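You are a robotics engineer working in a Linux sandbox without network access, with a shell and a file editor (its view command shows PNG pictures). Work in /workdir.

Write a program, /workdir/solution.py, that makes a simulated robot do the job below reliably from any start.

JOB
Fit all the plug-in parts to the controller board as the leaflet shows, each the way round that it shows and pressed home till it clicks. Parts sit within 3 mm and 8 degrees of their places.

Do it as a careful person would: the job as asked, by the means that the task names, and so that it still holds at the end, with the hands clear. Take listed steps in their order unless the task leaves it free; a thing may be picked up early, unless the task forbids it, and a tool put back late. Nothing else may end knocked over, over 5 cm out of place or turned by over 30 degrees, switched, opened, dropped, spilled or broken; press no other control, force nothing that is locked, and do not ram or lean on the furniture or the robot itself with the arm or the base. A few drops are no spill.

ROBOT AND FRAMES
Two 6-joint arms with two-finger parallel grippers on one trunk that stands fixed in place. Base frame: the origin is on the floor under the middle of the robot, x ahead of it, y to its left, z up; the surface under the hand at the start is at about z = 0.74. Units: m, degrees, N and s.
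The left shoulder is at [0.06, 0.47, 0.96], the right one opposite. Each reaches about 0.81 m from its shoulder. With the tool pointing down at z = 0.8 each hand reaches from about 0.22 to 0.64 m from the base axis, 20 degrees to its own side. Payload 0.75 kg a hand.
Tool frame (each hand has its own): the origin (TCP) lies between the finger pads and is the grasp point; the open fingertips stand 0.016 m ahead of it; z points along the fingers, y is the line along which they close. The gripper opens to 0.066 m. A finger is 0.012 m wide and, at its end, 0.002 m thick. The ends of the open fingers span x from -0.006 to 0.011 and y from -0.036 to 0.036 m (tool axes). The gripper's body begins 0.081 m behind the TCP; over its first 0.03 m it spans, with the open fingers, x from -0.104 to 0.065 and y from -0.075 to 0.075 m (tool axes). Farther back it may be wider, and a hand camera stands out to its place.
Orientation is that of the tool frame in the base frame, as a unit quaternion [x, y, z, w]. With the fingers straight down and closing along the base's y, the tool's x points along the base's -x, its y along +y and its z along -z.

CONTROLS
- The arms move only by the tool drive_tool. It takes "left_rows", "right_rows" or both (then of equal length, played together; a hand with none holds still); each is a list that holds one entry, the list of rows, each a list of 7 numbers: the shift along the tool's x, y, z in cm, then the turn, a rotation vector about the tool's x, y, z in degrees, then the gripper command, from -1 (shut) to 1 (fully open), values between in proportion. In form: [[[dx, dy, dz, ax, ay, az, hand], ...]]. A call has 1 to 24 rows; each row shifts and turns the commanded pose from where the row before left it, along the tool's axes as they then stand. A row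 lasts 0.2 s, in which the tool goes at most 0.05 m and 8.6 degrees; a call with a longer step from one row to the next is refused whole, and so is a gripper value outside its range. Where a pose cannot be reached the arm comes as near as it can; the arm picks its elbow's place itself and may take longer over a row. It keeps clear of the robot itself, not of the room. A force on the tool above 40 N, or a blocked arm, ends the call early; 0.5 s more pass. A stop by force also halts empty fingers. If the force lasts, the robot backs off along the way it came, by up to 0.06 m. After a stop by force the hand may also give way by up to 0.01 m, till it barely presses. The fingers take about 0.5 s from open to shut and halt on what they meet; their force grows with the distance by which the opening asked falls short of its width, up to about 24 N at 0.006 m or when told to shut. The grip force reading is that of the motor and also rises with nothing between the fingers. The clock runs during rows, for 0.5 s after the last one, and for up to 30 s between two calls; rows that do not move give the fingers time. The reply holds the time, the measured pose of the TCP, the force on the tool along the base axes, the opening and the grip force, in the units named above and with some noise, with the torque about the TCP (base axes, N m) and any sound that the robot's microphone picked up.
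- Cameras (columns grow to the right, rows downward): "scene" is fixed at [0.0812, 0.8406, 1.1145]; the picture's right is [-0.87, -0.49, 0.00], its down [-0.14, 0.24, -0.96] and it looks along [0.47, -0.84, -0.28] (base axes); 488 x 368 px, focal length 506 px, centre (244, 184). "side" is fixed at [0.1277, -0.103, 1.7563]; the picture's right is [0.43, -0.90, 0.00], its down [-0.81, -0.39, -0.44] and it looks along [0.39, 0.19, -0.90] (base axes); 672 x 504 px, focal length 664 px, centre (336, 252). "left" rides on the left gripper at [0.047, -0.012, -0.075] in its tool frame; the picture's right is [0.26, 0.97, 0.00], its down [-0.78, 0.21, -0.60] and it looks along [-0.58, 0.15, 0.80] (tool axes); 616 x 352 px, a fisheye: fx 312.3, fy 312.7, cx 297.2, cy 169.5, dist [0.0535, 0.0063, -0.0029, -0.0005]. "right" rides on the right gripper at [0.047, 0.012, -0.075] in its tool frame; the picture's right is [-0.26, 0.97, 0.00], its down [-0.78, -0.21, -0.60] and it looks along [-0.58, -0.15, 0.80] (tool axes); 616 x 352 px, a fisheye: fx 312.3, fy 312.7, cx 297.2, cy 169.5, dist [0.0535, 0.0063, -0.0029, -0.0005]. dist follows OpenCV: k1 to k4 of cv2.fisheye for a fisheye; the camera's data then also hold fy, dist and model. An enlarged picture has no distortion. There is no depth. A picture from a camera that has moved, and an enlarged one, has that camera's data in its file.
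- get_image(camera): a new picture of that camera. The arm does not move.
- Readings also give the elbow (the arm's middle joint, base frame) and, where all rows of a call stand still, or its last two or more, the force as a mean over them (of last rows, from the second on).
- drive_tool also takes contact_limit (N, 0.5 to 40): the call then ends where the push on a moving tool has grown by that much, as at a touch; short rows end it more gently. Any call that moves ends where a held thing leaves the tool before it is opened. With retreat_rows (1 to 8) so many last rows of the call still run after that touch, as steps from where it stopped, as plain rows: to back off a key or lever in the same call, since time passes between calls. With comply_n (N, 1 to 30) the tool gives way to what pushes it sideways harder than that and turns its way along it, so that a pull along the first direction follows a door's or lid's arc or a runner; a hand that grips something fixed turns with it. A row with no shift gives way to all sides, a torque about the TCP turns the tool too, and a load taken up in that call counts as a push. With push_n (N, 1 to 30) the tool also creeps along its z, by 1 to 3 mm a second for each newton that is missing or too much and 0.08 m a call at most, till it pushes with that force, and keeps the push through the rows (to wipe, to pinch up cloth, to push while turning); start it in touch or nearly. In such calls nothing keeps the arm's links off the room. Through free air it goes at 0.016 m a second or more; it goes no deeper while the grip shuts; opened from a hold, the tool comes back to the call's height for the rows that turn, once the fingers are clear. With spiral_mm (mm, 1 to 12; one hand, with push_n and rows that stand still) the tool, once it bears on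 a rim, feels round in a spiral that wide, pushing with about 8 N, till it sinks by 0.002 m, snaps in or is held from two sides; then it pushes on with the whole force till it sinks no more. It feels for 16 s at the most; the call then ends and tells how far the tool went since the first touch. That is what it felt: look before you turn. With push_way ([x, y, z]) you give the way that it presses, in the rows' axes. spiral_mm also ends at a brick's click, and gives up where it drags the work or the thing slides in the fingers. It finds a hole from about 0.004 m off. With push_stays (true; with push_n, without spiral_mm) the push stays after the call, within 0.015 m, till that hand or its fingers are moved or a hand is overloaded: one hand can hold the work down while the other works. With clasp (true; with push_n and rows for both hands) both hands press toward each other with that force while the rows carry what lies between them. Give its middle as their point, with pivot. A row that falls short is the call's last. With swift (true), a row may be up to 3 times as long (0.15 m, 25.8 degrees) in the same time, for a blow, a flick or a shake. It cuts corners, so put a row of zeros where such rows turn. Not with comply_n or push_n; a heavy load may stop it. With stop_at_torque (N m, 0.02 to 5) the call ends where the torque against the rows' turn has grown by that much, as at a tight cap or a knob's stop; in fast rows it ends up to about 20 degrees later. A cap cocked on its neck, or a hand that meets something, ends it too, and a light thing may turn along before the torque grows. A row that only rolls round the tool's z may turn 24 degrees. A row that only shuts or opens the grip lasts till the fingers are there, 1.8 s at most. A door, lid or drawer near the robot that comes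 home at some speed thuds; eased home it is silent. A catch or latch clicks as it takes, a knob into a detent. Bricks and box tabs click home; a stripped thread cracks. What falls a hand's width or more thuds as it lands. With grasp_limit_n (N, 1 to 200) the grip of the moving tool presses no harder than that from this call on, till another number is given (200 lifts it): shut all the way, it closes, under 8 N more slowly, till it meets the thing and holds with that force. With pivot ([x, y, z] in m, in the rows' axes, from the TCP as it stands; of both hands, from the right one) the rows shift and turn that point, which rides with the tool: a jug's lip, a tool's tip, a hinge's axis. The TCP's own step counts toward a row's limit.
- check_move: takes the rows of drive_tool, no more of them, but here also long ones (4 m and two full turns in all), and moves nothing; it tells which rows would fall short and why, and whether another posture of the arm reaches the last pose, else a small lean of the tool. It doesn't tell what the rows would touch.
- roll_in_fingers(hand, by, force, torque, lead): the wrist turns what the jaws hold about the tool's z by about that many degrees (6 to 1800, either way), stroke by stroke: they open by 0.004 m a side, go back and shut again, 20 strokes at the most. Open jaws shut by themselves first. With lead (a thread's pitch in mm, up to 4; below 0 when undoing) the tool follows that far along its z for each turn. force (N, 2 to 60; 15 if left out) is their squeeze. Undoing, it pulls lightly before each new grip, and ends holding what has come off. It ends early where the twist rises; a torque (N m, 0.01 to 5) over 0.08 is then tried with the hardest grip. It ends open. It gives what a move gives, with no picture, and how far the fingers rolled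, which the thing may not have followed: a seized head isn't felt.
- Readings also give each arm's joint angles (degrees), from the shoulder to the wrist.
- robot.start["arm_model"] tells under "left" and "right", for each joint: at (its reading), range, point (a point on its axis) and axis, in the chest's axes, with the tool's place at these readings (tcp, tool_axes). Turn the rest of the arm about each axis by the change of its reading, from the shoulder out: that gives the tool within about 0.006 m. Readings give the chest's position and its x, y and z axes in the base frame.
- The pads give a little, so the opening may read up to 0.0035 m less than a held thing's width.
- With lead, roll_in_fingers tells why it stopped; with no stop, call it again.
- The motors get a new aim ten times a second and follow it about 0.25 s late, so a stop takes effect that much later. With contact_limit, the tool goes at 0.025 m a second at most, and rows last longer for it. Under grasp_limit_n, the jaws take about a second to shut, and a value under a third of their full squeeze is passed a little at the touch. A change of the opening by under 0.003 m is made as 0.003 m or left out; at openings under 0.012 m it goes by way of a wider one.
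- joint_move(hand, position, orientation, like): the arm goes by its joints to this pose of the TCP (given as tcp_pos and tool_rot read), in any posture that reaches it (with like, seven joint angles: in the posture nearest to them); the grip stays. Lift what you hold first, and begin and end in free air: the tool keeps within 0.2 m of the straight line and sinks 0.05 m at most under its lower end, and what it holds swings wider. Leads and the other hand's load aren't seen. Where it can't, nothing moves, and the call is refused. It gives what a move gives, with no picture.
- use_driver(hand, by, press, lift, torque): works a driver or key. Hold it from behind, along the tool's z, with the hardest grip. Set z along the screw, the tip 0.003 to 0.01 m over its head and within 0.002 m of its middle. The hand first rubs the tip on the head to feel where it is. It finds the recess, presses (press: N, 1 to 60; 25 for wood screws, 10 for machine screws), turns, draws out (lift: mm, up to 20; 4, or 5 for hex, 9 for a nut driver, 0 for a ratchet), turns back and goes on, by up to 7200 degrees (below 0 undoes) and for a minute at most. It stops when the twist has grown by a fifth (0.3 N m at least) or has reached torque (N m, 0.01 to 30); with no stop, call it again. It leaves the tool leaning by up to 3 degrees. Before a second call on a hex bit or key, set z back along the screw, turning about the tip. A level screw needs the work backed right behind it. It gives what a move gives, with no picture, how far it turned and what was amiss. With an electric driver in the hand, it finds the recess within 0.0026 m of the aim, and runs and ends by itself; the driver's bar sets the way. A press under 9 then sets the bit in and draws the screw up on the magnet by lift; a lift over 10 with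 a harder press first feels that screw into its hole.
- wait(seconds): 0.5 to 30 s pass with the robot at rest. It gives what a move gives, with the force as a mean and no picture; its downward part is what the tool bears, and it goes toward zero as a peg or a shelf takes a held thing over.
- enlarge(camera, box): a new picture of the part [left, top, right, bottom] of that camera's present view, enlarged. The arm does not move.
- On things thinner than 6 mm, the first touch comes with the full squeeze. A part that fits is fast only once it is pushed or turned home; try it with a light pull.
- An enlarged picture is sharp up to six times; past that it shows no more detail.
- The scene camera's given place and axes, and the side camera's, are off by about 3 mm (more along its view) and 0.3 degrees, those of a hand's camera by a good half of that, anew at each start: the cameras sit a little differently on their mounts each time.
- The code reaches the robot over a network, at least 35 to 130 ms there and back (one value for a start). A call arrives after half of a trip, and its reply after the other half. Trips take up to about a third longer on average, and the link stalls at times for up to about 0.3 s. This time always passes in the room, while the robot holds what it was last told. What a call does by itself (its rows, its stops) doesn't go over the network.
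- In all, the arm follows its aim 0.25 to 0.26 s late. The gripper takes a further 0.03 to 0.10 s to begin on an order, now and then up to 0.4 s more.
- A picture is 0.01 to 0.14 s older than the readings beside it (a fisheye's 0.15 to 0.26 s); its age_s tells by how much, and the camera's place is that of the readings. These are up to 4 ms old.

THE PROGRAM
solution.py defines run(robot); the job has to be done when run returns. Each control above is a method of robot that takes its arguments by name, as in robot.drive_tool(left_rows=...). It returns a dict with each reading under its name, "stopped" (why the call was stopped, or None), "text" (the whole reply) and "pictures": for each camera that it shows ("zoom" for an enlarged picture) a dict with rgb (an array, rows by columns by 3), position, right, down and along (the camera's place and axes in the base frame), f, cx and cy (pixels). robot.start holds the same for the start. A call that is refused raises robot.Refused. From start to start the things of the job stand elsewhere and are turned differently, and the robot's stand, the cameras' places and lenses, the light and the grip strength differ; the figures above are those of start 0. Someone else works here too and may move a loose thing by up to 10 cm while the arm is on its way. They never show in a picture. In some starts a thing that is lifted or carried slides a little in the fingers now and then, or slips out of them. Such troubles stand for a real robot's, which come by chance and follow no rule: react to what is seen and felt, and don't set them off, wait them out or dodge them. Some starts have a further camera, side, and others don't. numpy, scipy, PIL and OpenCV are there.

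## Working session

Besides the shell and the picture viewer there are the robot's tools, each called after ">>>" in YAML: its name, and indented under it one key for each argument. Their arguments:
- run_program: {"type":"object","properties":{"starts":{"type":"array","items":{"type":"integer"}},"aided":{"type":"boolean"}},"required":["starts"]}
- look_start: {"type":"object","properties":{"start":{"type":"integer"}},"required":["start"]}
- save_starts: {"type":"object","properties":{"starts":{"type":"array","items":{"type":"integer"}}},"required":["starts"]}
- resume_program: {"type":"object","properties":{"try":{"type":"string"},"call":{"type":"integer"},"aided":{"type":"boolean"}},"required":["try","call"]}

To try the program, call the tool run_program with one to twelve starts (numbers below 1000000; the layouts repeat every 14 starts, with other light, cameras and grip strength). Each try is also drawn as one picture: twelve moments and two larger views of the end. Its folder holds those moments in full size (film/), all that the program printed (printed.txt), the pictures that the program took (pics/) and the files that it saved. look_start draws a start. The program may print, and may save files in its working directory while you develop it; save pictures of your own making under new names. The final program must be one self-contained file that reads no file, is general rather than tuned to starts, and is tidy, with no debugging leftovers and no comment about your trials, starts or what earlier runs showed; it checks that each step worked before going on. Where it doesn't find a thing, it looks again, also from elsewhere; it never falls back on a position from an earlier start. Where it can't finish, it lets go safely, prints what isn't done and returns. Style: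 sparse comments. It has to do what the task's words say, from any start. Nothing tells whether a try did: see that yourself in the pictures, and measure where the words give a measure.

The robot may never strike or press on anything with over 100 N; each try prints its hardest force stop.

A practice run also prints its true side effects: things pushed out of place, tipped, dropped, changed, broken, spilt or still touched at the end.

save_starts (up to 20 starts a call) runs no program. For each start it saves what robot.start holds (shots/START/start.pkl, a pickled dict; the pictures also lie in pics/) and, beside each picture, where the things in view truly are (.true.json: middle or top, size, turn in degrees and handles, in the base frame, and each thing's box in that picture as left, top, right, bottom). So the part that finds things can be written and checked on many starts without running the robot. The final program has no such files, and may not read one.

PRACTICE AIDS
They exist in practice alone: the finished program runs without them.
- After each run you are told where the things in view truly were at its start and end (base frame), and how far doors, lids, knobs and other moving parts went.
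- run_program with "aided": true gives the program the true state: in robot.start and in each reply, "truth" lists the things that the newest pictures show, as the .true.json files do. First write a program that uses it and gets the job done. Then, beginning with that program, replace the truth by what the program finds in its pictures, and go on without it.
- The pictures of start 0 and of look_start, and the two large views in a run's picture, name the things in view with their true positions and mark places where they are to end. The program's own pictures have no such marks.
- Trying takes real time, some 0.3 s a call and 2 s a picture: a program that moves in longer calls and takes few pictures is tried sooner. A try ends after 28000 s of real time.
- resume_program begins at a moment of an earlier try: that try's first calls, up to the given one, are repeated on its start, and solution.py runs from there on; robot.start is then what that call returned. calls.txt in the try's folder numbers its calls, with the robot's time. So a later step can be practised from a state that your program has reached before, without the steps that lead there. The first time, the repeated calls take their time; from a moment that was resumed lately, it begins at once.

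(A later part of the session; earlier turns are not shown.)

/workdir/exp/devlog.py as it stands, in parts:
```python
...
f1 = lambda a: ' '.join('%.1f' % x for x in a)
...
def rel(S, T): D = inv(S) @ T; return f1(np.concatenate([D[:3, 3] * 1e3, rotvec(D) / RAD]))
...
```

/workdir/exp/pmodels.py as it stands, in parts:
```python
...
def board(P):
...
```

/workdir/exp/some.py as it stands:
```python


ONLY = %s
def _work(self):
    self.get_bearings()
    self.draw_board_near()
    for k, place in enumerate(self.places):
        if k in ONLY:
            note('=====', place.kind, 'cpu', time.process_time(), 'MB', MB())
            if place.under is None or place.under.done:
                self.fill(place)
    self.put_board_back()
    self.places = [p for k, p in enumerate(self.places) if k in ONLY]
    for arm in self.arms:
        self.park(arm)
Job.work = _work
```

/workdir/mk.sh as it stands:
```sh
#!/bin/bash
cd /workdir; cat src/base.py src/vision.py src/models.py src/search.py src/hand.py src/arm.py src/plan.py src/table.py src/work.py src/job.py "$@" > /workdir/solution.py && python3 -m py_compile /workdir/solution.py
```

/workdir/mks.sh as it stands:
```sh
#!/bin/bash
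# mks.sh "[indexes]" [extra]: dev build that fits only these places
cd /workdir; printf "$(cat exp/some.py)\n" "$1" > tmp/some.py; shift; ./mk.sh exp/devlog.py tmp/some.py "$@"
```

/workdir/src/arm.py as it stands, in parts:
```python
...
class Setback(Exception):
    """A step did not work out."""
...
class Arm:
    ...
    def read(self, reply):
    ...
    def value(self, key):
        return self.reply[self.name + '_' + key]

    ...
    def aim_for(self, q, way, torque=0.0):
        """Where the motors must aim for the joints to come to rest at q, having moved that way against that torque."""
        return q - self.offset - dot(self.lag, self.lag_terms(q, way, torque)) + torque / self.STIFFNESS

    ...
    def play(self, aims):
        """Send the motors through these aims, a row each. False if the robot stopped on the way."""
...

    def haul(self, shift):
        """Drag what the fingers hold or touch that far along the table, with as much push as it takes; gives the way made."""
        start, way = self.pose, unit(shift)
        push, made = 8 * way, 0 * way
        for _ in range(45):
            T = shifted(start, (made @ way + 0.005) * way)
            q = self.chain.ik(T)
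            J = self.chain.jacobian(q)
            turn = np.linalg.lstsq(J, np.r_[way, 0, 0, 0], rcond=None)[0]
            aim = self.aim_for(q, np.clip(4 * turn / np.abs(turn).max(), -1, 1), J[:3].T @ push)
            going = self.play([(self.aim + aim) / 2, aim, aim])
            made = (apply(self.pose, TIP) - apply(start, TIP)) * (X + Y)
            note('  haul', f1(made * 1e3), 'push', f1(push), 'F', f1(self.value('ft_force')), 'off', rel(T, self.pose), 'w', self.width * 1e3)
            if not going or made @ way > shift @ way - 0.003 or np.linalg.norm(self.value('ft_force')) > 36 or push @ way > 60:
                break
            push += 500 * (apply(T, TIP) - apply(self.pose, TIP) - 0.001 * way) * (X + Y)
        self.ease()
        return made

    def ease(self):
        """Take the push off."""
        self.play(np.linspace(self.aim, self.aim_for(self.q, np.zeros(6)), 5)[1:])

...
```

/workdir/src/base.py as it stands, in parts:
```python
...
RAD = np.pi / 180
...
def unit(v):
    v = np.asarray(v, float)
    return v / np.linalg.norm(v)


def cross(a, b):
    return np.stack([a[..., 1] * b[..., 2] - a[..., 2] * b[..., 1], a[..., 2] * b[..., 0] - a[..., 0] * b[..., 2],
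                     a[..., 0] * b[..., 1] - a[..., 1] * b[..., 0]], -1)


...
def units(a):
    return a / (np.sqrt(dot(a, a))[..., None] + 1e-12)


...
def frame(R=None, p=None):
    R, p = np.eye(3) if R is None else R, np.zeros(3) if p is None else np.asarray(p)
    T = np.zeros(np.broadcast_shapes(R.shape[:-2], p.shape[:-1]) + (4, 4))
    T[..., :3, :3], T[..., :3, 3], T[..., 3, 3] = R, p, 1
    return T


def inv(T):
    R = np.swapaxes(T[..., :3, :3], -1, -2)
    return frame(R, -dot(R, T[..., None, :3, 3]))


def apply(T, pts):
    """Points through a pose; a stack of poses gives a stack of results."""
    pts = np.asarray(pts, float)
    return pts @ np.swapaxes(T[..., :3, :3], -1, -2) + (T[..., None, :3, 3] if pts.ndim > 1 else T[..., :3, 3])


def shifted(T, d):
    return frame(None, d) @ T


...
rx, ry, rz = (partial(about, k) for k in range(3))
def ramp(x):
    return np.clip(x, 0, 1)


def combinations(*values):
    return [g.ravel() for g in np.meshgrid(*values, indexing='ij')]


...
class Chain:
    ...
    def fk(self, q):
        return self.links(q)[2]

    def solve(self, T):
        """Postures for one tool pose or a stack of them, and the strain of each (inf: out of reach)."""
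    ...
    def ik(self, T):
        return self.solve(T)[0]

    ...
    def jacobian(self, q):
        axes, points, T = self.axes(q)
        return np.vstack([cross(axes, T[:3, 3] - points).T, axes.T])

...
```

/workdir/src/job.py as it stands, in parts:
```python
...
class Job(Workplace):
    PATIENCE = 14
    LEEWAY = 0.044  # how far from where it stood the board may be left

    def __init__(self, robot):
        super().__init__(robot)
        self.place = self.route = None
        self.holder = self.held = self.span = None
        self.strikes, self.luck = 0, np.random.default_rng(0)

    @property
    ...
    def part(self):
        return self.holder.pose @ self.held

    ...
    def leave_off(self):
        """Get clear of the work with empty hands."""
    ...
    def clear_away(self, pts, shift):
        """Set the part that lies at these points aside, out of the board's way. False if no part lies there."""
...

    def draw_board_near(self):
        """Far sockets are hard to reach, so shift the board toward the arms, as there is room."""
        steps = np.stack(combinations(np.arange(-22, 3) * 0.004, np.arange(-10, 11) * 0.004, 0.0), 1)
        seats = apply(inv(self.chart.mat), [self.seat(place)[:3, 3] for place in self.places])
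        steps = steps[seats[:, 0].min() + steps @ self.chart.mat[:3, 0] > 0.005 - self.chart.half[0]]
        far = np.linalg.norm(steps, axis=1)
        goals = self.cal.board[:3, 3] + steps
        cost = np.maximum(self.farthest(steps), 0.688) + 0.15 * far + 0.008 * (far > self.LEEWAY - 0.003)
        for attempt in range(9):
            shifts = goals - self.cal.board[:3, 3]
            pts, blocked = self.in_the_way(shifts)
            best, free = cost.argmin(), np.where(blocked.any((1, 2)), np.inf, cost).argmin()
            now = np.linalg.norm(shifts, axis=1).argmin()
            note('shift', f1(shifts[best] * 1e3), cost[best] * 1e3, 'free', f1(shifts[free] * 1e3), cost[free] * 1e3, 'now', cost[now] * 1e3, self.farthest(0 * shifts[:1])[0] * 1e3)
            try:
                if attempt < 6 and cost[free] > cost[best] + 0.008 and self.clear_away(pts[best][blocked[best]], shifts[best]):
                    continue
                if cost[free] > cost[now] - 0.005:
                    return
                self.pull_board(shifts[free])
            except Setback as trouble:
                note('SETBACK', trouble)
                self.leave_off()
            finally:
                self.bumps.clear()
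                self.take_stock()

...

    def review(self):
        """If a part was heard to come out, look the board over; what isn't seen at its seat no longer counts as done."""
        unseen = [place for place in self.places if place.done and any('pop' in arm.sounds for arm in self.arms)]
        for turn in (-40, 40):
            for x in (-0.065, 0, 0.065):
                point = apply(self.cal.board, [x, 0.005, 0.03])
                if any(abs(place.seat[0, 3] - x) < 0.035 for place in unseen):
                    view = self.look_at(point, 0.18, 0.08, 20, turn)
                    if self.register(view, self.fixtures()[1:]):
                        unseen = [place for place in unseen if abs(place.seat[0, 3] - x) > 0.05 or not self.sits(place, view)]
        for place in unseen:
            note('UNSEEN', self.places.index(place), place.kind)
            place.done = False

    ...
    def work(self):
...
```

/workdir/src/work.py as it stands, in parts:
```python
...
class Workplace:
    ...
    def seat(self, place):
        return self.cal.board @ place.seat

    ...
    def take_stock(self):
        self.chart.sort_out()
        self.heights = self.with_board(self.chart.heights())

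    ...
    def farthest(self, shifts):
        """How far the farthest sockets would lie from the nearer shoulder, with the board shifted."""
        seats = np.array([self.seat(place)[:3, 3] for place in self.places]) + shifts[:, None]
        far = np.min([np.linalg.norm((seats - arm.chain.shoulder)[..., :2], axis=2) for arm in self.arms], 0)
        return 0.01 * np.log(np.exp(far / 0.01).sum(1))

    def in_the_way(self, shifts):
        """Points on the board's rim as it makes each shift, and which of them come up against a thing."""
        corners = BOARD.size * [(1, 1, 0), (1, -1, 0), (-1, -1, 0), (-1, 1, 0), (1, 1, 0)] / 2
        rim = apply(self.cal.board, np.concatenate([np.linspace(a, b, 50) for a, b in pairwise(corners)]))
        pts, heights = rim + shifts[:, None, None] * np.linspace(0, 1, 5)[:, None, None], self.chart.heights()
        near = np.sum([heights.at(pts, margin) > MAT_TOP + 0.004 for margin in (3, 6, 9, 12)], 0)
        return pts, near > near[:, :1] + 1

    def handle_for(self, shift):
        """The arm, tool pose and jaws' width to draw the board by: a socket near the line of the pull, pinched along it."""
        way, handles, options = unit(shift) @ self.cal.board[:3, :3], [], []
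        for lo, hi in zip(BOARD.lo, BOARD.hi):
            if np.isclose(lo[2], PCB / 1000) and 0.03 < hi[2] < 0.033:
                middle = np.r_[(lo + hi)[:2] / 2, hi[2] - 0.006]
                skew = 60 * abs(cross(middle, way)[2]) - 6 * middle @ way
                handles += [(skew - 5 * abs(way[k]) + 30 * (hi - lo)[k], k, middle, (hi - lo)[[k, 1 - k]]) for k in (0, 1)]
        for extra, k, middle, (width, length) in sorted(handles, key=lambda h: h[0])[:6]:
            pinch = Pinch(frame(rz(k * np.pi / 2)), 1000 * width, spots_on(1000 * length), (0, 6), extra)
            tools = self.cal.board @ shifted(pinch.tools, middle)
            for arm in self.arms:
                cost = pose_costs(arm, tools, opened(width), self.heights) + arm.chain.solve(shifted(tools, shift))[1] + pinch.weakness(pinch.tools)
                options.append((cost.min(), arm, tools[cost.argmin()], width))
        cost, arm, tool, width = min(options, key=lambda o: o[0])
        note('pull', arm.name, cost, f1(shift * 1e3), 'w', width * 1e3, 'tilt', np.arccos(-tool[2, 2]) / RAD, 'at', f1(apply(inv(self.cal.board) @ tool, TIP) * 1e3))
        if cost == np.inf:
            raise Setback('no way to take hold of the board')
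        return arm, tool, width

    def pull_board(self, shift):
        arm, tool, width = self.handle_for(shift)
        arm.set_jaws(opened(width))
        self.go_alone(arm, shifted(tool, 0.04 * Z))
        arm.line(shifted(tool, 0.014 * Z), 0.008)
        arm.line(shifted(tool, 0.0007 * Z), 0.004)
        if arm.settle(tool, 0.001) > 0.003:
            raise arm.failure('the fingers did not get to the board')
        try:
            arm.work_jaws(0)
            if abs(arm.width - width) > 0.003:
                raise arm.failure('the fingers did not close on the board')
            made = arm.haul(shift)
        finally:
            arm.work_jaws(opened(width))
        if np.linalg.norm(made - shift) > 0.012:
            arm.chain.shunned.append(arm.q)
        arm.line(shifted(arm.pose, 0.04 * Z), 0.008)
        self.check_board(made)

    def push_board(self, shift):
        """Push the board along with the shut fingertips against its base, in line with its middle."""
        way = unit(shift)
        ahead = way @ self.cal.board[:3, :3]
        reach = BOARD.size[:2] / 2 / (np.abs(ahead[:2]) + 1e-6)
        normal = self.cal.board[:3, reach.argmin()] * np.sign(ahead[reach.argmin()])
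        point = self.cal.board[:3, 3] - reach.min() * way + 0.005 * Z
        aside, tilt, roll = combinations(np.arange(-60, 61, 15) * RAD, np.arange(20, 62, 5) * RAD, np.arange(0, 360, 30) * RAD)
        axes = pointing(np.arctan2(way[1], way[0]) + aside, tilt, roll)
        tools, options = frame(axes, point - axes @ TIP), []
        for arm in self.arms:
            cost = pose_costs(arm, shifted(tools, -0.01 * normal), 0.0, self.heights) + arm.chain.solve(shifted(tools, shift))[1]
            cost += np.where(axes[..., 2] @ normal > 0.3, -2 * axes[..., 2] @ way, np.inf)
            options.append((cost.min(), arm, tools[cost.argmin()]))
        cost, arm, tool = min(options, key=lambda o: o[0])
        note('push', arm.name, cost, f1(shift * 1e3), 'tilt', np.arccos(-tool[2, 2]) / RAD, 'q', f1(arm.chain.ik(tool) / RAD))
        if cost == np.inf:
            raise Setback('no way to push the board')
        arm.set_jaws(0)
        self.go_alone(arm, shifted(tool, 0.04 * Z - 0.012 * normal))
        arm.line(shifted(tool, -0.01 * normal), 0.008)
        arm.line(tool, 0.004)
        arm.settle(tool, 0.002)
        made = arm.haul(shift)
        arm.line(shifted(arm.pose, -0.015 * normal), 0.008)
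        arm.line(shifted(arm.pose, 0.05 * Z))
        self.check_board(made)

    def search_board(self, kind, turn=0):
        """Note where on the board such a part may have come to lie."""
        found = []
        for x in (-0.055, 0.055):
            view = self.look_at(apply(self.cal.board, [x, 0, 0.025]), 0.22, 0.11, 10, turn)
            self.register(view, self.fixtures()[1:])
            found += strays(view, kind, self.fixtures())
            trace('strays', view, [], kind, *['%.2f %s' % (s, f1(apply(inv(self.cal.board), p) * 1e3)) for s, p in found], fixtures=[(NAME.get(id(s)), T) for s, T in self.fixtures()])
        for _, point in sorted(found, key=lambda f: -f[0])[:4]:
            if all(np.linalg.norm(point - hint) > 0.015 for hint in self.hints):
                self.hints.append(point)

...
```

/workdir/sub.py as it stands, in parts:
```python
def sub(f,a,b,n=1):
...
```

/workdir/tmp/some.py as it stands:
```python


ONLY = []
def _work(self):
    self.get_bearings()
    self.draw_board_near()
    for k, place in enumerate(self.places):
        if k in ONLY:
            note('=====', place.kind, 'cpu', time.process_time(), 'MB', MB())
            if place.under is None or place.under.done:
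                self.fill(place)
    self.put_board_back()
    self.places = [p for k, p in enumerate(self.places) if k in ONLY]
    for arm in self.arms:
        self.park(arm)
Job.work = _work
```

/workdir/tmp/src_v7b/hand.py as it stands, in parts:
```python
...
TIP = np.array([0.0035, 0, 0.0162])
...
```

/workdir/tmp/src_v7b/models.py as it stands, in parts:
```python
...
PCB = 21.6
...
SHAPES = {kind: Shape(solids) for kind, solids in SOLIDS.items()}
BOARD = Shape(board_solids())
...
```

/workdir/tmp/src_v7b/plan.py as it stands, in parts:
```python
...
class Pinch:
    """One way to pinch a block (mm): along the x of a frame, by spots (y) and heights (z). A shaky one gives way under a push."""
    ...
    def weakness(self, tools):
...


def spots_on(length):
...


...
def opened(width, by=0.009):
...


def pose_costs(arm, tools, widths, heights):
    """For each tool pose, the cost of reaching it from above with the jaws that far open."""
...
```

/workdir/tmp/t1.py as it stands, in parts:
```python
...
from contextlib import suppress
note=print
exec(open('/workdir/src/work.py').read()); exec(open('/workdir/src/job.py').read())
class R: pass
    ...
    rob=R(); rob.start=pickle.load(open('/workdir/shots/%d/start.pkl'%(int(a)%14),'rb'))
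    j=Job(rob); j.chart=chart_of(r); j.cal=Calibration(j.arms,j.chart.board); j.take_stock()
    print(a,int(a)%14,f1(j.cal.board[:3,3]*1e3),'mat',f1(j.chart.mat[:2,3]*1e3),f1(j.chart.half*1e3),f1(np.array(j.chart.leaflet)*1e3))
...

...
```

```bash
cd /workdir && cat > tmp/e3.py <<'EOF'
from sub import sub
old = open('src/arm.py').read()
a, b = old.index('    def haul(self'), old.index('    def ease(self):')
new = '''    def leverage(self, point, shifts):
        """The lever about the waist of a pull along each shift; the waist is the weakest joint."""
        return np.abs(cross(point - self.chain.shoulder, units(shifts))[..., 2])

    def haul(self, shift):
        """Drag what the fingers hold that far along the table, with as much pull as it takes; gives the way made."""
        start, way, pull, made = self.pose, unit(shift), 8, np.zeros(3)
        for k in range(40):
            along = made @ way
            q = self.chain.ik(shifted(start, (along + 0.005) * way))
            J = self.chain.jacobian(q)
            torque, turn = pull * way @ J[:3], np.linalg.lstsq(J, np.r_[way, 0, 0, 0], rcond=None)[0]
            torque[0] = np.clip((min(12 + 7 * k, 26) * way + 400 * (along * way - made)) @ J[:3, 0], -9.3, 9.3)
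            aim = self.aim_for(q, np.clip(4 * turn / np.abs(turn).max(), -1, 1), torque)
            going = self.play([(self.aim + aim) / 2, aim, aim])
            made = (apply(self.pose, TIP) - apply(start, TIP)) * (X + Y)
            note('  haul', f1(made * 1e3), 'pull', pull, torque[0], 'F', f1(self.value('ft_force')), 'off', rel(self.chain.fk(q), self.pose), 'w', self.width * 1e3)
            if not going or made @ way > shift @ way - 0.002 or np.linalg.norm(self.value('ft_force')) > 36 or pull > 50:
                break
            pull += 600 * (along + 0.0045 - made @ way)
        self.ease()
        return made

'''
open('src/arm.py', 'w').write(old[:a] + new + old[b:])
old = open('src/work.py').read()
a, b = old.index('    def push_board(self'), old.index('    def search_board(')
open('src/work.py', 'w').write(old[:a] + old[b:])
old = open('src/work.py').read()
a, b = old.index('    def handle_for(self'), old.index('    def pull_board(')
new = '''    def handles(self):
        """The sockets as things to pinch: the middle, the board's axis to close along, the width and the length of each."""
        for lo, hi in zip(BOARD.lo, BOARD.hi):
            if np.isclose(lo[2], PCB / 1000) and 0.03 < hi[2] < 0.033:
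                middle, size = np.r_[(lo + hi)[:2] / 2, hi[2] - 0.006], hi - lo
                parts = [SHAPES[p.kind] for p in self.places if p.filled and np.linalg.norm(p.seat[:3, 3] - middle) < 0.012]
                yield from ((middle, k, size[k], size[1 - k]) for k in (0, 1) if all(size[k] > part.size[k] + 0.001 for part in parts))

    def handle_for(self, shift):
        """The arm, tool pose and jaws' width to draw the board by: a socket near the line of the pull, pinched along it."""
        way, options = unit(shift) @ self.cal.board[:3, :3], []
        handles = [(60 * abs(cross(middle, way)[2]) - 6 * middle @ way - 5 * abs(way[k]) + 30 * width, middle, k, width, length)
                   for middle, k, width, length in self.handles()]
        for extra, middle, k, width, length in sorted(handles, key=lambda h: h[0])[:8]:
            pinch = Pinch(frame(rz(k * np.pi / 2)), 1000 * width, spots_on(1000 * length), (0, 6), extra)
            tools = self.cal.board @ shifted(pinch.tools, middle)
            for arm in self.arms:
                cost = pose_costs(arm, tools, opened(width), self.heights) + arm.chain.solve(shifted(tools, shift))[1]
                cost += pinch.weakness(pinch.tools) + 60 * ramp(arm.leverage(tools[0, :3, 3], shift) - 0.27)
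                options.append((cost.min(), arm, tools[cost.argmin()], width))
        cost, arm, tool, width = min(options, key=lambda o: o[0])
        note('pull', arm.name, cost, f1(shift * 1e3), 'w', width * 1e3, 'tilt', np.arccos(-tool[2, 2]) / RAD, 'at', f1(apply(inv(self.cal.board) @ tool, TIP) * 1e3), 'lever', arm.leverage(tool[:3, 3], shift))
        if cost == np.inf:
            raise Setback('no way to take hold of the board')
        return arm, tool, width

'''
open('src/work.py', 'w').write(old[:a] + new + old[b:])
sub('work', "if np.linalg.norm(made - shift) > 0.012:", "if made @ shift < 0.5 * shift @ shift:")
old = open('src/job.py').read()
a, b = old.index('    def draw_board_near(self):'), old.index('    def review(self):')
new = '''    def shift_board(self, steps, cost):
        """Draw the board, as there is room, toward the cheapest of these places, given from where it stood at first."""
        for attempt in range(9):
            shifts = self.origin + steps - self.cal.board[:3, 3]
            now, (pts, blocked) = cost[np.linalg.norm(shifts, axis=1).argmin()], self.in_the_way(shifts)
            lever = np.min([arm.leverage(self.cal.board[:3, 3], shifts) for arm in self.arms], 0)
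            doable = cost + ramp(lever - 0.26)
            best, free = doable.argmin(), (doable + blocked.any((1, 2))).argmin()
            note('shift', f1(shifts[best] * 1e3), cost[best] * 1e3, 'free', f1(shifts[free] * 1e3), cost[free] * 1e3, 'now', now * 1e3, self.farthest(0 * shifts[:1])[0] * 1e3, 'away', f1((self.cal.board[:3, 3] - self.origin) * 1e3))
            try:
                if attempt < 6 and min(cost[free], now) > cost[best] + 0.008 and self.clear_away(pts[best][blocked[best]], shifts[best]):
                    continue
                if cost[free] > now - 0.005:
                    return
                self.pull_board(shifts[free])
            except Setback as trouble:
                note('SETBACK', trouble)
                self.leave_off()
            finally:
                self.bumps.clear()
                self.take_stock()

    def draw_board_near(self):
        """Far sockets are hard to reach, so bring the board nearer, but no socket past the mat's edge."""
        steps = np.stack(combinations(np.arange(-22, 3) * 0.004, np.arange(-10, 11) * 0.004, 0.0), 1)
        nearest = apply(inv(self.chart.mat), [self.seat(place)[:3, 3] for place in self.places])[:, 0].min()
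        steps = steps[nearest + steps @ self.chart.mat[:3, 0] > 0.005 - self.chart.half[0]]
        far = np.linalg.norm(steps, axis=1)
        self.shift_board(steps, np.maximum(self.farthest(steps), 0.688) + 0.15 * far + 0.008 * (far > self.LEEWAY - 0.004))

    def put_board_back(self):
        away = self.cal.board[:3, 3] - self.origin
        if np.linalg.norm(away) > self.LEEWAY:
            steps = np.stack(combinations(*[np.arange(-16, 17) * 0.005] * 2, 0.0), 1)
            far = np.linalg.norm(steps, axis=1)
            self.shift_board(steps, 2 * np.maximum(far, self.LEEWAY - 0.008) + 0.1 * np.linalg.norm(steps - away, axis=1))

'''
open('src/job.py', 'w').write(old[:a] + new + old[b:])
sub('job', 'LEEWAY = 0.044', 'LEEWAY = 0.045')
EOF
python3 tmp/e3.py && ./mk.sh exp/devlog.py && python3 tmp/t1.py 308 310 311 313 316 318 319 320 326 309 312 315 2>&1 | grep -v cpu | cut -c1-200
```

```text
308 0 560.3 35.4 753.0 mat 548.0 34.6 139.5 369.5 170.5 -227.0 225.0
Traceback (most recent call last):
  File "/workdir/tmp/t1.py", line 15, in <module>
    with suppress(KeyError): j.draw_board_near()
                             ~~~~~~~~~~~~~~~~~^^
  File "<string>", line 490, in draw_board_near
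  File "<string>", line 465, in shift_board
TypeError: unsupported operand type(s) for +: 'NoneType' and 'float'
```

```bash
cd /workdir && sed -i 's/j.take_stock()$/j.take_stock(); j.origin=j.cal.board[:3,3]/' tmp/t1.py && sed -i 's/^def out/def out/; s/^note=print/note=lambda *a: print(*["%.2f"%x if isinstance(x,float) else x for x in a])/' tmp/t1.py && python3 tmp/t1.py 308 310 311 313 316 318 319 320 326 309 312 315 2>&1 | grep -v cpu | cut -c1-130
```

```text
308 0 560.3 35.4 753.0 mat 548.0 34.6 139.5 369.5 170.5 -227.0 225.0
shift -36.0 -16.0 0.0 701.04 free -12.0 -12.0 0.0 717.01 now 729.23 729.23 away 0.0 0.0 0.0
   clear [0.4484 0.0988 0.753 ]
310 2 559.9 41.1 753.0 mat 547.7 41.5 139.3 369.0 168.3 -225.0 225.0
shift -36.0 16.0 0.0 698.78 free -4.0 4.0 0.0 722.59 now 726.93 726.93 away 0.0 0.0 0.0
   clear [0.4773 0.1578 0.753 ]
311 3 559.7 37.4 753.0 mat 547.4 38.2 139.3 369.3 162.3 -225.0 245.0
shift -36.0 16.0 0.0 698.88 free -36.0 -16.0 0.0 699.32 now 726.49 726.49 away 0.0 0.0 0.0
pull right -1.82 -36.0 -16.0 0.0 w 24.40 tilt 48.00 at 6.4 -43.0 26.0 lever 0.26
313 5 522.3 23.0 753.0 mat 547.6 36.7 139.4 369.7 178.4 -229.0 225.0
shift -16.0 36.0 0.0 695.56 free -16.0 16.0 0.0 705.70 now 724.23 724.23 away 0.0 0.0 0.0
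   clear [0.5938 0.1584 0.753 ]
316 8 537.4 21.9 753.0 mat 547.3 30.8 139.0 368.8 174.0 -234.0 225.0
shift -28.0 -28.0 0.0 697.38 free -28.0 24.0 0.0 698.89 now 724.14 724.14 away 0.0 0.0 0.0
pull left -4.33 -28.0 24.0 0.0 w 21.00 tilt 0.00 at 84.0 10.0 24.0 lever 0.04
318 10 559.7 23.2 753.0 mat 547.5 22.9 139.3 369.6 168.3 -225.0 225.0
shift -36.0 -16.0 0.0 702.92 free -4.0 -4.0 0.0 718.47 now 720.67 720.67 away 0.0 0.0 0.0
   clear [0.4713 0.0229 0.753 ]
319 11 571.7 21.9 753.0 mat 542.0 33.8 139.0 368.5 176.0 -235.0 225.0
shift -76.0 40.0 0.0 708.88 free -4.0 -4.0 0.0 749.86 now 753.46 753.46 away 0.0 0.0 0.0
   clear [0.4821 0.0661 0.753 ]
320 12 552.4 -15.6 753.0 mat 548.5 22.9 139.4 369.0 174.4 -225.0 225.0
shift -44.0 -40.0 0.0 705.79 free -44.0 -40.0 0.0 705.79 now 733.10 733.10 away 0.0 0.0 0.0
pull right -3.12 -44.0 -40.0 0.0 w 11.30 tilt 16.00 at 39.2 53.0 25.6 lever 0.00
326 4 570.6 3.2 753.0 mat 542.4 26.7 138.9 368.5 178.9 -225.0 225.0
shift -76.0 -32.0 0.0 708.37 free -72.0 28.0 0.0 715.49 now 761.98 761.98 away 0.0 0.0 0.0
pull left -2.30 -72.0 28.0 0.0 w 4.16 tilt 48.00 at 30.5 6.0 27.1 lever 0.25
309 1 569.2 27.4 753.0 mat 557.0 26.7 139.3 369.5 172.3 -248.0 225.0
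shift -52.0 28.0 0.0 704.86 free -20.0 -12.0 0.0 716.63 now 729.74 729.74 away 0.0 0.0 0.0
   clear [0.4531 0.0017 0.753 ]
312 4 574.4 9.9 753.0 mat 546.2 33.7 138.9 368.8 178.9 -225.0 225.0
shift -76.0 -40.0 0.0 710.87 free -72.0 28.0 0.0 719.27 now 761.60 761.60 away 0.0 0.0 0.0
   clear [ 0.4416 -0.1016  0.753 ]
315 7 559.4 33.3 753.0 mat 547.5 32.5 139.2 369.4 169.2 -244.0 225.0
shift -36.0 -16.0 0.0 699.40 free -8.0 -12.0 0.0 717.18 now 725.05 725.05 away 0.0 0.0 0.0
   clear [0.4539 0.0192 0.753 ]
```

```bash
cd /workdir && ./mks.sh "[8, 11, 12]"
```

```text
(no output)
```

>>> run_program:
  starts: [347,340,345,348,336]

```text
start 347: the program ran to its end; ended at 1391 s after 897 calls; force stops 0; side effects: none; picture: runs/037_start347/film.png
truly, at the start (base frame, m): controller board middle [0.577, 0.017, 0.772], turned 3.0 degrees; red driver module middle [0.727, 0.351, 0.747], turned -16.0 degrees; heat sink middle [0.693, 0.409, 0.748], turned -93.0 degrees; green terminal plug middle [0.491, 0.256, 0.758], turned -160.0 degrees; purple driver module middle [0.575, 0.396, 0.759], turned 28.0 degrees; heat sink middle [0.507, 0.306, 0.76], turned -167.0 degrees; green terminal plug middle [0.393, 0.387, 0.746], turned 0.0 degrees; blue driver module middle [0.59, 0.205, 0.759], turned -87.0 degrees; heat sink middle [0.515, 0.21, 0.76], turned 54.0 degrees; green terminal plug middle [0.495, 0.157, 0.758], turned 111.0 degrees; yellow driver module middle [0.607, 0.16, 0.759], turned 171.0 degrees; heat sink middle [0.669, 0.166, 0.76], turned -151.0 degrees; green terminal plug middle [0.432, 0.004, 0.758], turned 11.0 degrees; teal processor module middle [0.675, -0.169, 0.759], turned -81.0 degrees; white regulator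 module middle [0.54, -0.27, 0.761], turned -104.0 degrees; orange relay middle [0.615, -0.09, 0.76], turned 169.0 degrees
truly, at the end (base frame, m): controller board middle [0.542, 0.024, 0.772], turned 1.0 degrees; red driver module middle [0.727, 0.351, 0.747], turned -16.0 degrees; heat sink middle [0.693, 0.409, 0.748], turned -93.0 degrees; green terminal plug middle [0.486, 0.256, 0.758], turned -160.0 degrees; purple driver module middle [0.57, 0.397, 0.759], turned 28.0 degrees; heat sink middle [0.502, 0.307, 0.76], turned -167.0 degrees; green terminal plug middle [0.39, 0.387, 0.746], turned 0.0 degrees; blue driver module middle [0.585, 0.206, 0.759], turned -87.0 degrees; heat sink middle [0.51, 0.211, 0.76], turned 54.0 degrees; green terminal plug middle [0.49, 0.158, 0.758], turned 111.0 degrees; yellow driver module middle [0.602, 0.161, 0.759], turned 171.0 degrees; heat sink middle [0.664, 0.167, 0.76], turned -151.0 degrees; green terminal plug middle [0.472, -0.113, 0.758], turned 74.0 degrees; teal processor module middle [0.477, -0.02, 0.784], turned 1.0 degrees; white regulator module middle [0.535, -0.269, 0.761], turned -104.0 degrees; orange relay middle [0.627, -0.018, 0.793], turned -179.0 degrees

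start 340: the program ran to its end; ended at 913 s after 571 calls; force stops 0; side effects: none; picture: runs/037_start340/film.png
truly, at the start (base frame, m): controller board middle [0.576, 0.007, 0.772], turned -176.0 degrees; red driver module middle [0.64, 0.38, 0.759], turned 158.0 degrees; heat sink middle [0.594, 0.297, 0.76], turned 157.0 degrees; green terminal plug middle [0.448, 0.317, 0.758], turned 68.0 degrees; purple driver module middle [0.52, 0.34, 0.759], turned -111.0 degrees; heat sink middle [0.546, 0.255, 0.76], turned -127.0 degrees; green terminal plug middle [0.438, 0.148, 0.758], turned 22.0 degrees; blue driver module middle [0.637, 0.22, 0.759], turned 26.0 degrees; heat sink middle [0.515, 0.232, 0.76], turned 167.0 degrees; green terminal plug middle [0.482, 0.18, 0.758], turned 71.0 degrees; yellow driver module middle [0.674, 0.149, 0.759], turned -16.0 degrees; heat sink middle [0.613, 0.174, 0.76], turned -108.0 degrees; green terminal plug middle [0.437, -0.121, 0.758], turned -148.0 degrees; teal processor module middle [0.606, -0.141, 0.759], turned 18.0 degrees; white regulator module middle [0.52, -0.26, 0.761], turned 121.0 degrees; orange relay middle [0.526, -0.13, 0.76], turned 158.0 degrees
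truly, at the end (base frame, m): controller board middle [0.545, 0.026, 0.772], turned -178.0 degrees; red driver module middle [0.639, 0.38, 0.759], turned 158.0 degrees; heat sink middle [0.593, 0.297, 0.76], turned 157.0 degrees; green terminal plug middle [0.447, 0.317, 0.758], turned 68.0 degrees; purple driver module middle [0.519, 0.34, 0.759], turned -111.0 degrees; heat sink middle [0.545, 0.255, 0.76], turned -127.0 degrees; green terminal plug middle [0.438, 0.147, 0.758], turned 22.0 degrees; blue driver module middle [0.636, 0.22, 0.759], turned 26.0 degrees; heat sink middle [0.514, 0.232, 0.76], turned 167.0 degrees; green terminal plug middle [0.481, 0.18, 0.758], turned 71.0 degrees; yellow driver module middle [0.673, 0.149, 0.759], turned -16.0 degrees; heat sink middle [0.612, 0.174, 0.76], turned -108.0 degrees; green terminal plug middle [0.436, -0.121, 0.758], turned -148.0 degrees; teal processor module middle [0.61, 0.072, 0.784], turned -178.0 degrees; white regulator module middle [0.52, -0.26, 0.761], turned 121.0 degrees; orange relay middle [0.459, 0.066, 0.793], turned -178.0 degrees

start 345: the program ran to its end; ended at 1058 s after 649 calls; force stops 0; side effects: none; picture: runs/037_start345/film.png
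truly, at the start (base frame, m): controller board middle [0.576, 0.049, 0.772], turned -178.0 degrees; red driver module middle [0.575, 0.305, 0.759], turned 111.0 degrees; heat sink middle [0.666, 0.384, 0.76], turned 178.0 degrees; green terminal plug middle [0.466, 0.27, 0.758], turned 155.0 degrees; purple driver module middle [0.626, 0.376, 0.759], turned 102.0 degrees; heat sink middle [0.514, 0.256, 0.76], turned -130.0 degrees; green terminal plug middle [0.348, 0.356, 0.746], turned -147.0 degrees; blue driver module middle [0.586, -0.084, 0.759], turned -174.0 degrees; heat sink middle [0.649, 0.192, 0.76], turned -1.0 degrees; green terminal plug middle [0.425, 0.238, 0.758], turned -165.0 degrees; yellow driver module middle [0.602, 0.176, 0.759], turned 73.0 degrees; heat sink middle [0.606, 0.239, 0.76], turned -170.0 degrees; green terminal plug middle [0.435, 0.319, 0.758], turned 171.0 degrees; teal processor module middle [0.559, -0.151, 0.759], turned 6.0 degrees; white regulator module middle [0.721, -0.211, 0.749], turned 171.0 degrees; orange relay middle [0.502, -0.12, 0.76], turned 133.0 degrees
truly, at the end (base frame, m): controller board middle [0.539, 0.058, 0.772], turned 178.0 degrees; red driver module middle [0.577, 0.303, 0.759], turned 111.0 degrees; heat sink middle [0.668, 0.382, 0.76], turned 178.0 degrees; green terminal plug middle [0.468, 0.268, 0.758], turned 154.0 degrees; purple driver module middle [0.628, 0.374, 0.759], turned 102.0 degrees; heat sink middle [0.516, 0.254, 0.76], turned -130.0 degrees; green terminal plug middle [0.348, 0.356, 0.746], turned -147.0 degrees; blue driver module middle [0.588, -0.086, 0.759], turned -174.0 degrees; heat sink middle [0.651, 0.19, 0.76], turned -1.0 degrees; green terminal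 plug middle [0.427, 0.236, 0.758], turned -165.0 degrees; yellow driver module middle [0.604, 0.174, 0.759], turned 73.0 degrees; heat sink middle [0.608, 0.237, 0.76], turned -170.0 degrees; green terminal plug middle [0.438, 0.317, 0.758], turned 171.0 degrees; teal processor module middle [0.607, 0.099, 0.784], turned 179.0 degrees; white regulator module middle [0.721, -0.211, 0.749], turned 171.0 degrees; orange relay middle [0.457, 0.103, 0.793], turned 178.0 degrees

start 348: the program ran to its end; ended at 960 s after 562 calls; force stops 0; side effects: none; picture: runs/037_start348/film.png
truly, at the start (base frame, m): controller board middle [0.55, -0.009, 0.772], turned 173.0 degrees; red driver module middle [0.708, 0.265, 0.747], turned -51.0 degrees; heat sink middle [0.52, 0.299, 0.76], turned 27.0 degrees; green terminal plug middle [0.446, 0.301, 0.758], turned -97.0 degrees; purple driver module middle [0.527, 0.361, 0.759], turned -22.0 degrees; heat sink middle [0.602, 0.286, 0.76], turned 84.0 degrees; green terminal plug middle [0.265, 0.347, 0.746], turned 0.0 degrees; blue driver module middle [0.515, 0.122, 0.759], turned -16.0 degrees; heat sink middle [0.579, 0.229, 0.76], turned -101.0 degrees; green terminal plug middle [0.441, 0.116, 0.758], turned 106.0 degrees; yellow driver module middle [0.589, 0.141, 0.759], turned 167.0 degrees; heat sink middle [0.528, 0.186, 0.76], turned 105.0 degrees; green terminal plug middle [0.45, 0.154, 0.758], turned 165.0 degrees; teal processor module middle [0.52, -0.162, 0.759], turned 29.0 degrees; white regulator module middle [0.723, -0.269, 0.749], turned -160.0 degrees; orange relay middle [0.58, -0.172, 0.76], turned -177.0 degrees
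truly, at the end (base frame, m): controller board middle [0.51, -0.009, 0.772], turned 180.0 degrees; red driver module middle [0.708, 0.265, 0.747], turned -51.0 degrees; heat sink middle [0.519, 0.299, 0.76], turned 27.0 degrees; green terminal plug middle [0.445, 0.3, 0.758], turned -97.0 degrees; purple driver module middle [0.526, 0.361, 0.759], turned -22.0 degrees; heat sink middle [0.601, 0.286, 0.76], turned 84.0 degrees; green terminal plug middle [0.265, 0.347, 0.746], turned 0.0 degrees; blue driver module middle [0.514, 0.122, 0.759], turned -16.0 degrees; heat sink middle [0.578, 0.229, 0.76], turned -101.0 degrees; green terminal plug middle [0.439, 0.116, 0.758], turned 106.0 degrees; yellow driver module middle [0.588, 0.141, 0.759], turned 167.0 degrees; heat sink middle [0.527, 0.186, 0.76], turned 105.0 degrees; green terminal plug middle [0.449, 0.153, 0.758], turned 164.0 degrees; teal processor module middle [0.577, 0.033, 0.784], turned 179.0 degrees; white regulator module middle [0.723, -0.269, 0.749], turned -160.0 degrees; orange relay middle [0.426, 0.034, 0.793], turned 0.0 degrees

start 336: the program ran to its end; ended at 1152 s after 706 calls; force stops 0; side effects: none; picture: runs/037_start336/film.png
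truly, at the start (base frame, m): controller board middle [0.559, 0.03, 0.772], turned -90.0 degrees; red driver module middle [0.631, 0.382, 0.759], turned 159.0 degrees; heat sink middle [0.547, 0.268, 0.76], turned 130.0 degrees; green terminal plug middle [0.444, 0.16, 0.758], turned -56.0 degrees; purple driver module middle [0.617, 0.273, 0.759], turned 42.0 degrees; heat sink middle [0.673, 0.327, 0.76], turned 122.0 degrees; green terminal plug middle [0.424, 0.044, 0.758], turned 131.0 degrees; blue driver module middle [0.513, 0.221, 0.759], turned -23.0 degrees; heat sink middle [0.611, 0.216, 0.76], turned 135.0 degrees; green terminal plug middle [0.442, 0.112, 0.758], turned 76.0 degrees; yellow driver module middle [0.673, 0.24, 0.759], turned 44.0 degrees; heat sink middle [0.643, 0.169, 0.76], turned -150.0 degrees; green terminal plug middle [0.428, 0.276, 0.758], turned -90.0 degrees; teal processor module middle [0.614, -0.166, 0.759], turned 124.0 degrees; white regulator module middle [0.646, -0.303, 0.761], turned -125.0 degrees; orange relay middle [0.509, -0.191, 0.76], turned 132.0 degrees
truly, at the end (base frame, m): controller board middle [0.556, 0.03, 0.772], turned -90.0 degrees; red driver module middle [0.628, 0.382, 0.759], turned 159.0 degrees; heat sink middle [0.544, 0.268, 0.76], turned 130.0 degrees; green terminal plug middle [0.471, 0.183, 0.758], turned -57.0 degrees; purple driver module middle [0.614, 0.273, 0.759], turned 42.0 degrees; heat sink middle [0.67, 0.327, 0.76], turned 122.0 degrees; green terminal plug middle [0.445, 0.215, 0.758], turned -30.0 degrees; blue driver module middle [0.51, 0.221, 0.759], turned -23.0 degrees; heat sink middle [0.608, 0.216, 0.76], turned 135.0 degrees; green terminal plug middle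 [0.466, 0.322, 0.758], turned 106.0 degrees; yellow driver module middle [0.67, 0.24, 0.759], turned 44.0 degrees; heat sink middle [0.64, 0.169, 0.76], turned -150.0 degrees; green terminal plug middle [0.425, 0.276, 0.758], turned -90.0 degrees; teal processor module middle [0.513, 0.096, 0.784], turned -89.0 degrees; white regulator module middle [0.643, -0.303, 0.761], turned -125.0 degrees; orange relay middle [0.513, -0.054, 0.793], turned 90.0 degrees
```

```bash
cd /workdir; for s in 347 340 345 348 336; do echo == $s; grep -E " (shift|pull|SETBACK|!!|Error|RESULT)|check" runs/037_start$s/out.txt | grep -v -E "haul|snap" | cut -c1-135 | head -32; done
```

```text
== 347
 157.9 shift -80.0 36.0 0.0 709.16 free -4.0 4.0 0.0 756.95 now 757.51 757.51 away 0.0 0.0 0.0
 215.8 shift -80.0 36.0 0.0 709.16 free -80.0 32.0 0.0 711.46 now 757.51 757.51 away 0.0 0.0 0.0
 215.8 pull left -3.21 -80.0 32.0 0.0 w 4.16 tilt 44.00 at -30.5 6.0 27.1 lever 0.21
 263.2 #26 check left 0.71 -0.7 0.0 0.1 -0.1 -0.1 -0.0
 263.2 shift -80.0 36.0 0.0 709.16 free -80.0 32.0 0.0 711.46 now 757.51 757.51 away 0.0 0.0 0.0
 263.2 pull left -3.20 -80.0 32.0 0.0 w 23.20 tilt 12.00 at -80.0 52.4 25.6 lever 0.20
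 301.7 #27 check left 0.71 -1.2 0.0 0.5 -0.1 -0.1 0.0
 301.7 shift -78.8 36.0 0.0 709.16 free -78.8 32.0 0.0 711.46 now 757.51 756.53 away -1.2 0.0 0.0
 301.7 pull left -3.21 -78.8 32.0 0.0 w 23.20 tilt 16.00 at -80.0 52.2 25.6 lever 0.20
 346.5 #28 check left 0.66 -0.6 0.3 0.0 -0.0 -0.1 0.0
 346.5 shift -78.8 36.0 0.0 709.16 free -78.8 32.0 0.0 711.46 now 757.51 756.53 away -1.2 0.0 0.0
 346.5 pull left -3.08 -78.8 32.0 0.0 w 4.16 tilt 44.00 at -30.5 6.0 27.1 lever 0.22
 391.6 #29 check left 0.69 -1.2 0.7 0.1 -0.1 -0.1 0.0
 391.6 shift -77.5 35.3 0.0 709.16 free -77.5 31.3 0.0 711.46 now 754.92 755.80 away -2.5 0.7 0.0
 391.6 pull left -2.52 -77.5 31.3 0.0 w 23.20 tilt 44.00 at -80.0 52.0 27.4 lever 0.20
 429.6 !! left None stopped in row 3 (left hand): the held thing left the tool; the commanded pose is now the measured one
 439.4 #30 check left 0.62 -23.4 14.9 -0.0 -0.1 -0.2 3.6
 439.4 shift -53.4 21.3 0.0 709.16 free -49.4 -22.7 0.0 715.03 now 745.49 740.93 away -26.6 14.7 0.0
 439.4 pull right -2.45 -49.4 -22.7 0.0 w 49.85 tilt 28.00 at -66.0 -32.8 25.7 lever 0.24
 492.9 #31 check left 0.70 -16.6 -7.5 -0.0 -0.0 -0.0 -1.7
 492.9 shift -37.7 30.4 0.0 709.16 free -37.7 22.4 0.0 713.88 now 739.41 729.47 away -42.3 5.6 0.0
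 492.9 pull left -3.38 -37.7 22.4 0.0 w 23.20 tilt 28.00 at -80.0 51.6 25.9 lever 0.13
 534.1 #32 check left 0.70 -6.4 5.5 0.1 -0.0 -0.0 0.3
 534.1 shift -30.9 25.4 0.0 709.16 free -30.9 -18.6 0.0 712.59 now 741.60 726.65 away -49.1 10.6 0.0
 534.1 pull right -2.95 -30.9 -18.6 0.0 w 49.85 tilt 20.00 at -66.0 -33.0 25.6 lever 0.19
 590.7 #33 check left 0.70 -27.8 -15.9 -0.0 -0.0 -0.0 -2.2
 745.2 RESULT 8 processor done clicked True fail 1 regrip 0 pokes 0 sim 154 wall 262
1118.8 RESULT 11 blue fuse done clicked True fail 2 regrip 1 pokes 0 sim 373 wall 676
1306.7 RESULT 12 relay done clicked True fail 0 regrip 1 pokes 0 sim 187 wall 244
1306.7 shift 45.7 22.4 0.0 79.09 free 45.7 22.4 0.0 79.09 now 150.58 696.01 away -75.7 -7.4 0.0
1306.7 pull right -1.68 45.7 22.4 0.0 w 4.16 tilt 44.00 at -49.5 6.0 27.1 lever 0.26
1356.5 !! right None stopped in row 3 (right hand): the held thing left the tool; the commanded pose is now the measured one
== 340
 169.0 shift -72.0 -40.0 0.0 712.05 free -76.0 28.0 0.0 717.82 now 757.34 757.34 away 0.0 0.0 0.0
 169.0 pull left -2.15 -76.0 28.0 0.0 w 4.16 tilt 48.00 at 30.5 6.0 27.1 lever 0.26
 233.8 #19 check left 0.63 71.9 -38.8 -0.2 -0.0 0.1 -0.5
 233.8 shift 3.3 -8.0 0.0 718.44 free 3.3 -8.0 0.0 718.44 now 720.05 699.56 away -75.3 32.0 0.0
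 388.1 RESULT 8 processor done clicked True fail 0 regrip 1 pokes 0 sim 154 wall 209
 699.2 SETBACK it does not go in
 718.5 #59 check right 0.71 -0.1 0.3 0.1 -0.2 -0.0 0.0
 757.9 RESULT 11 blue fuse done clicked True fail 1 regrip 0 pokes 0 sim 369 wall 751
 864.1 RESULT 12 relay done clicked True fail 0 regrip 0 pokes 0 sim 106 wall 176
 864.1 shift 40.3 -22.0 0.0 78.59 free 45.3 -17.0 0.0 78.83 now 161.75 699.56 away -75.3 32.0 0.0
 864.1 pull left -3.19 45.3 -17.0 0.0 w 4.16 tilt 44.00 at -9.5 6.0 27.1 lever 0.24
 909.3 #74 check left 0.63 -41.7 16.9 -0.4 -0.1 0.0 -1.1
 909.3 shift 2.3 1.4 0.0 78.68 free 2.3 1.4 0.0 78.68 now 78.68 727.52 away -32.3 18.6 0.0
== 345
 170.4 shift -64.0 40.0 0.0 707.32 free -76.0 24.0 0.0 708.05 now 761.79 761.79 away 0.0 0.0 0.0
 170.4 pull left -3.18 -76.0 24.0 0.0 w 4.16 tilt 44.00 at 30.5 6.0 27.1 lever 0.24
 233.4 #19 check left 0.64 74.1 -27.0 0.2 0.2 0.1 -0.1
 233.4 shift 9.7 12.0 0.0 707.32 free -2.3 -4.0 0.0 708.05 now 708.17 687.25 away -73.7 28.0 0.0
 446.3 RESULT 8 processor done clicked True fail 0 regrip 1 pokes 1 sim 212 wall 307
 571.2 RESULT 11 blue fuse done clicked True fail 0 regrip 0 pokes 0 sim 124 wall 187
 693.4 RESULT 12 relay done clicked True fail 0 regrip 0 pokes 0 sim 122 wall 170
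 693.4 shift 38.7 -18.0 0.0 78.27 free 38.7 -18.0 0.0 78.27 now 161.79 687.25 away -73.7 28.0 0.0
 693.4 pull left -3.48 38.7 -18.0 0.0 w 4.16 tilt 36.00 at -9.5 6.9 25.8 lever 0.16
 736.2 #62 check left 0.63 -3.4 0.6 0.2 0.2 0.1 -0.4
 736.2 shift 35.4 -17.4 0.0 78.27 free 35.4 -17.4 0.0 78.27 now 149.14 690.26 away -70.4 27.4 0.0
 736.2 pull left -3.34 35.4 -17.4 0.0 w 4.16 tilt 40.00 at -9.5 7.0 25.9 lever 0.15
 772.7 !! left None stopped in row 3 (left hand): the held thing left the tool; the commanded pose is now the measured one
 782.5 #63 check left 0.30 -47.0 2.9 0.3 0.0 -0.3 -0.6
 789.7 #65 check left 0.65 -7.1 2.4 0.2 0.2 -0.1 -0.6
 789.7 shift 28.3 -15.0 0.0 78.27 free 28.3 -15.0 0.0 78.27 now 140.21 697.35 away -63.3 25.0 0.0
 789.7 pull left -3.30 28.3 -15.0 0.0 w 4.16 tilt 40.00 at -9.5 7.0 25.9 lever 0.13
 834.5 #66 check left 0.64 -6.5 2.2 0.2 0.1 -0.1 -0.7
 834.5 shift 21.9 -12.6 0.0 78.27 free 21.9 -12.6 0.0 78.27 now 122.73 703.96 away -56.9 22.6 0.0
 834.5 pull left -2.68 21.9 -12.6 0.0 w 4.16 tilt 52.00 at -9.5 6.0 27.1 lever 0.10
 884.3 #67 check left 0.63 -17.2 7.6 0.0 0.2 0.0 -1.5
 884.3 shift 5.1 -4.4 0.0 78.27 free 5.1 -4.4 0.0 78.27 now 89.06 722.38 away -40.1 14.4 0.0
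 884.3 pull left -1.91 5.1 -4.4 0.0 w 4.16 tilt 56.00 at -9.5 6.0 27.0 lever 0.02
 926.8 #68 check left 0.63 -2.6 1.4 0.2 0.1 -0.1 -0.4
 926.8 shift 2.5 -2.8 0.0 78.27 free 2.5 -2.8 0.0 78.27 now 89.06 725.37 away -37.5 12.8 0.0
 926.8 pull left -1.78 2.5 -2.8 0.0 w 29.50 tilt 32.00 at -10.3 6.0 25.8 lever 0.09
 970.3 #69 check left 0.65 0.0 0.5 -0.0 0.1 -0.2 0.0
 970.3 shift 2.5 -2.8 0.0 78.27 free 2.5 -2.8 0.0 78.27 now 89.06 725.37 away -37.5 12.8 0.0
 970.3 pull left -1.72 2.5 -2.8 0.0 w 29.50 tilt 32.00 at -10.3 6.0 25.8 lever 0.09
1011.2 #70 check left 0.64 -0.1 0.7 -0.2 0.2 -0.1 -0.0
1011.2 shift 2.5 -2.8 0.0 78.27 free 2.5 -2.8 0.0 78.27 now 89.06 725.37 away -37.5 12.8 0.0
1011.2 pull left -1.34 2.5 -2.8 0.0 w 29.50 tilt 44.00 at -10.5 6.0 26.0 lever 0.09
== 348
 169.6 shift -36.0 -16.0 0.0 708.51 free -36.0 -16.0 0.0 708.51 now 737.12 737.12 away 0.0 0.0 0.0
 169.6 pull right -3.94 -36.0 -16.0 0.0 w 21.00 tilt 8.00 at 84.0 49.6 25.5 lever 0.22
 221.0 #19 check right 0.67 29.8 21.3 -0.1 0.0 0.1 -1.7
 221.0 shift -8.3 10.4 0.0 708.32 free -8.3 10.4 0.0 708.32 now 710.85 705.58 away -31.7 -18.4 0.0
 493.9 SETBACK the board is not seen where it was
 507.2 !! left None stopped in row 3 (left hand): the held thing left the tool; the commanded pose is now the measured one
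 507.2 SETBACK the left arm was stopped
 521.5 #49 check right 0.66 8.5 -13.7 -0.2 0.1 0.1 7.5
 620.9 RESULT 8 processor done clicked True fail 2 regrip 2 pokes 0 sim 399 wall 603
 824.9 RESULT 11 blue fuse done clicked True fail 0 regrip 0 pokes 0 sim 204 wall 308
 954.6 RESULT 12 relay done clicked True fail 0 regrip 0 pokes 0 sim 129 wall 206
== 336
 169.5 shift -36.0 -16.0 0.0 696.33 free -12.0 -8.0 0.0 709.30 now 717.53 717.53 away 0.0 0.0 0.0
 230.5 shift -36.0 -16.0 0.0 696.33 free -12.0 -8.0 0.0 709.30 now 717.53 717.53 away 0.0 0.0 0.0
 286.6 shift -36.0 -16.0 0.0 696.33 free -36.0 -16.0 0.0 696.33 now 717.53 717.53 away 0.0 0.0 0.0
 286.6 pull right -2.17 -36.0 -16.0 0.0 w 24.40 tilt 44.00 at 6.5 -43.0 26.0 lever 0.25
 336.4 #33 check left 0.60 0.4 -0.6 0.2 -0.0 -0.0 -0.0
 336.4 shift -36.0 -16.0 0.0 696.33 free -36.0 -16.0 0.0 696.33 now 717.53 717.53 away 0.0 0.0 0.0
 336.4 pull right -2.12 -36.0 -16.0 0.0 w 24.40 tilt 44.00 at 6.5 -43.0 26.0 lever 0.26
 383.8 #34 check left 0.60 0.1 -1.2 -0.3 -0.1 -0.0 -0.0
 383.8 shift -34.9 -15.9 0.0 696.33 free -34.9 -15.9 0.0 696.33 now 717.53 716.61 away -1.1 -0.1 0.0
 383.8 pull right -0.96 -34.9 -15.9 0.0 w 24.40 tilt 56.00 at 7.5 -43.0 27.0 lever 0.25
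 432.1 #35 check left 0.60 0.5 -0.9 -0.1 -0.0 -0.1 -0.0
 432.1 shift -34.0 -15.4 0.0 696.33 free -34.0 -15.4 0.0 696.33 now 715.06 715.79 away -2.0 -0.6 0.0
 432.1 pull right -0.04 -34.0 -15.4 0.0 w 24.40 tilt 32.00 at 6.7 -43.0 25.8 lever 0.25
 482.6 #36 check left 0.60 -0.3 -0.2 -0.3 -0.1 -0.0 0.0
 482.6 shift -34.0 -15.4 0.0 696.33 free -34.0 -15.4 0.0 696.33 now 715.06 715.79 away -2.0 -0.6 0.0
 482.6 pull right 0.67 -34.0 -15.4 0.0 w 24.40 tilt 40.00 at 6.5 -43.0 25.9 lever 0.25
 528.6 #37 check left 0.61 -0.3 -0.1 0.1 -0.0 -0.0 0.0
 528.6 shift -34.0 -15.4 0.0 696.33 free -34.0 -15.4 0.0 696.33 now 715.06 715.79 away -2.0 -0.6 0.0
 528.6 pull right 1.32 -34.0 -15.4 0.0 w 24.40 tilt 44.00 at 6.5 -43.0 26.0 lever 0.25
 576.3 #38 check left 0.60 0.1 -1.0 0.1 -0.1 -0.0 0.0
 576.3 shift -34.0 -15.4 0.0 696.33 free -34.0 -15.4 0.0 696.33 now 715.06 715.79 away -2.0 -0.6 0.0
 576.3 pull right 2.03 -34.0 -15.4 0.0 w 24.40 tilt 56.00 at 7.5 -43.0 27.0 lever 0.25
 623.4 #39 check left 0.60 0.1 -1.7 -0.1 -0.1 -0.0 0.0
 763.9 RESULT 8 processor done clicked True fail 0 regrip 1 pokes 0 sim 140 wall 174
 958.1 RESULT 11 blue fuse done clicked True fail 1 regrip 0 pokes 0 sim 194 wall 409
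1146.9 RESULT 12 relay done clicked True fail 0 regrip 1 pokes 0 sim 188 wall 259
```

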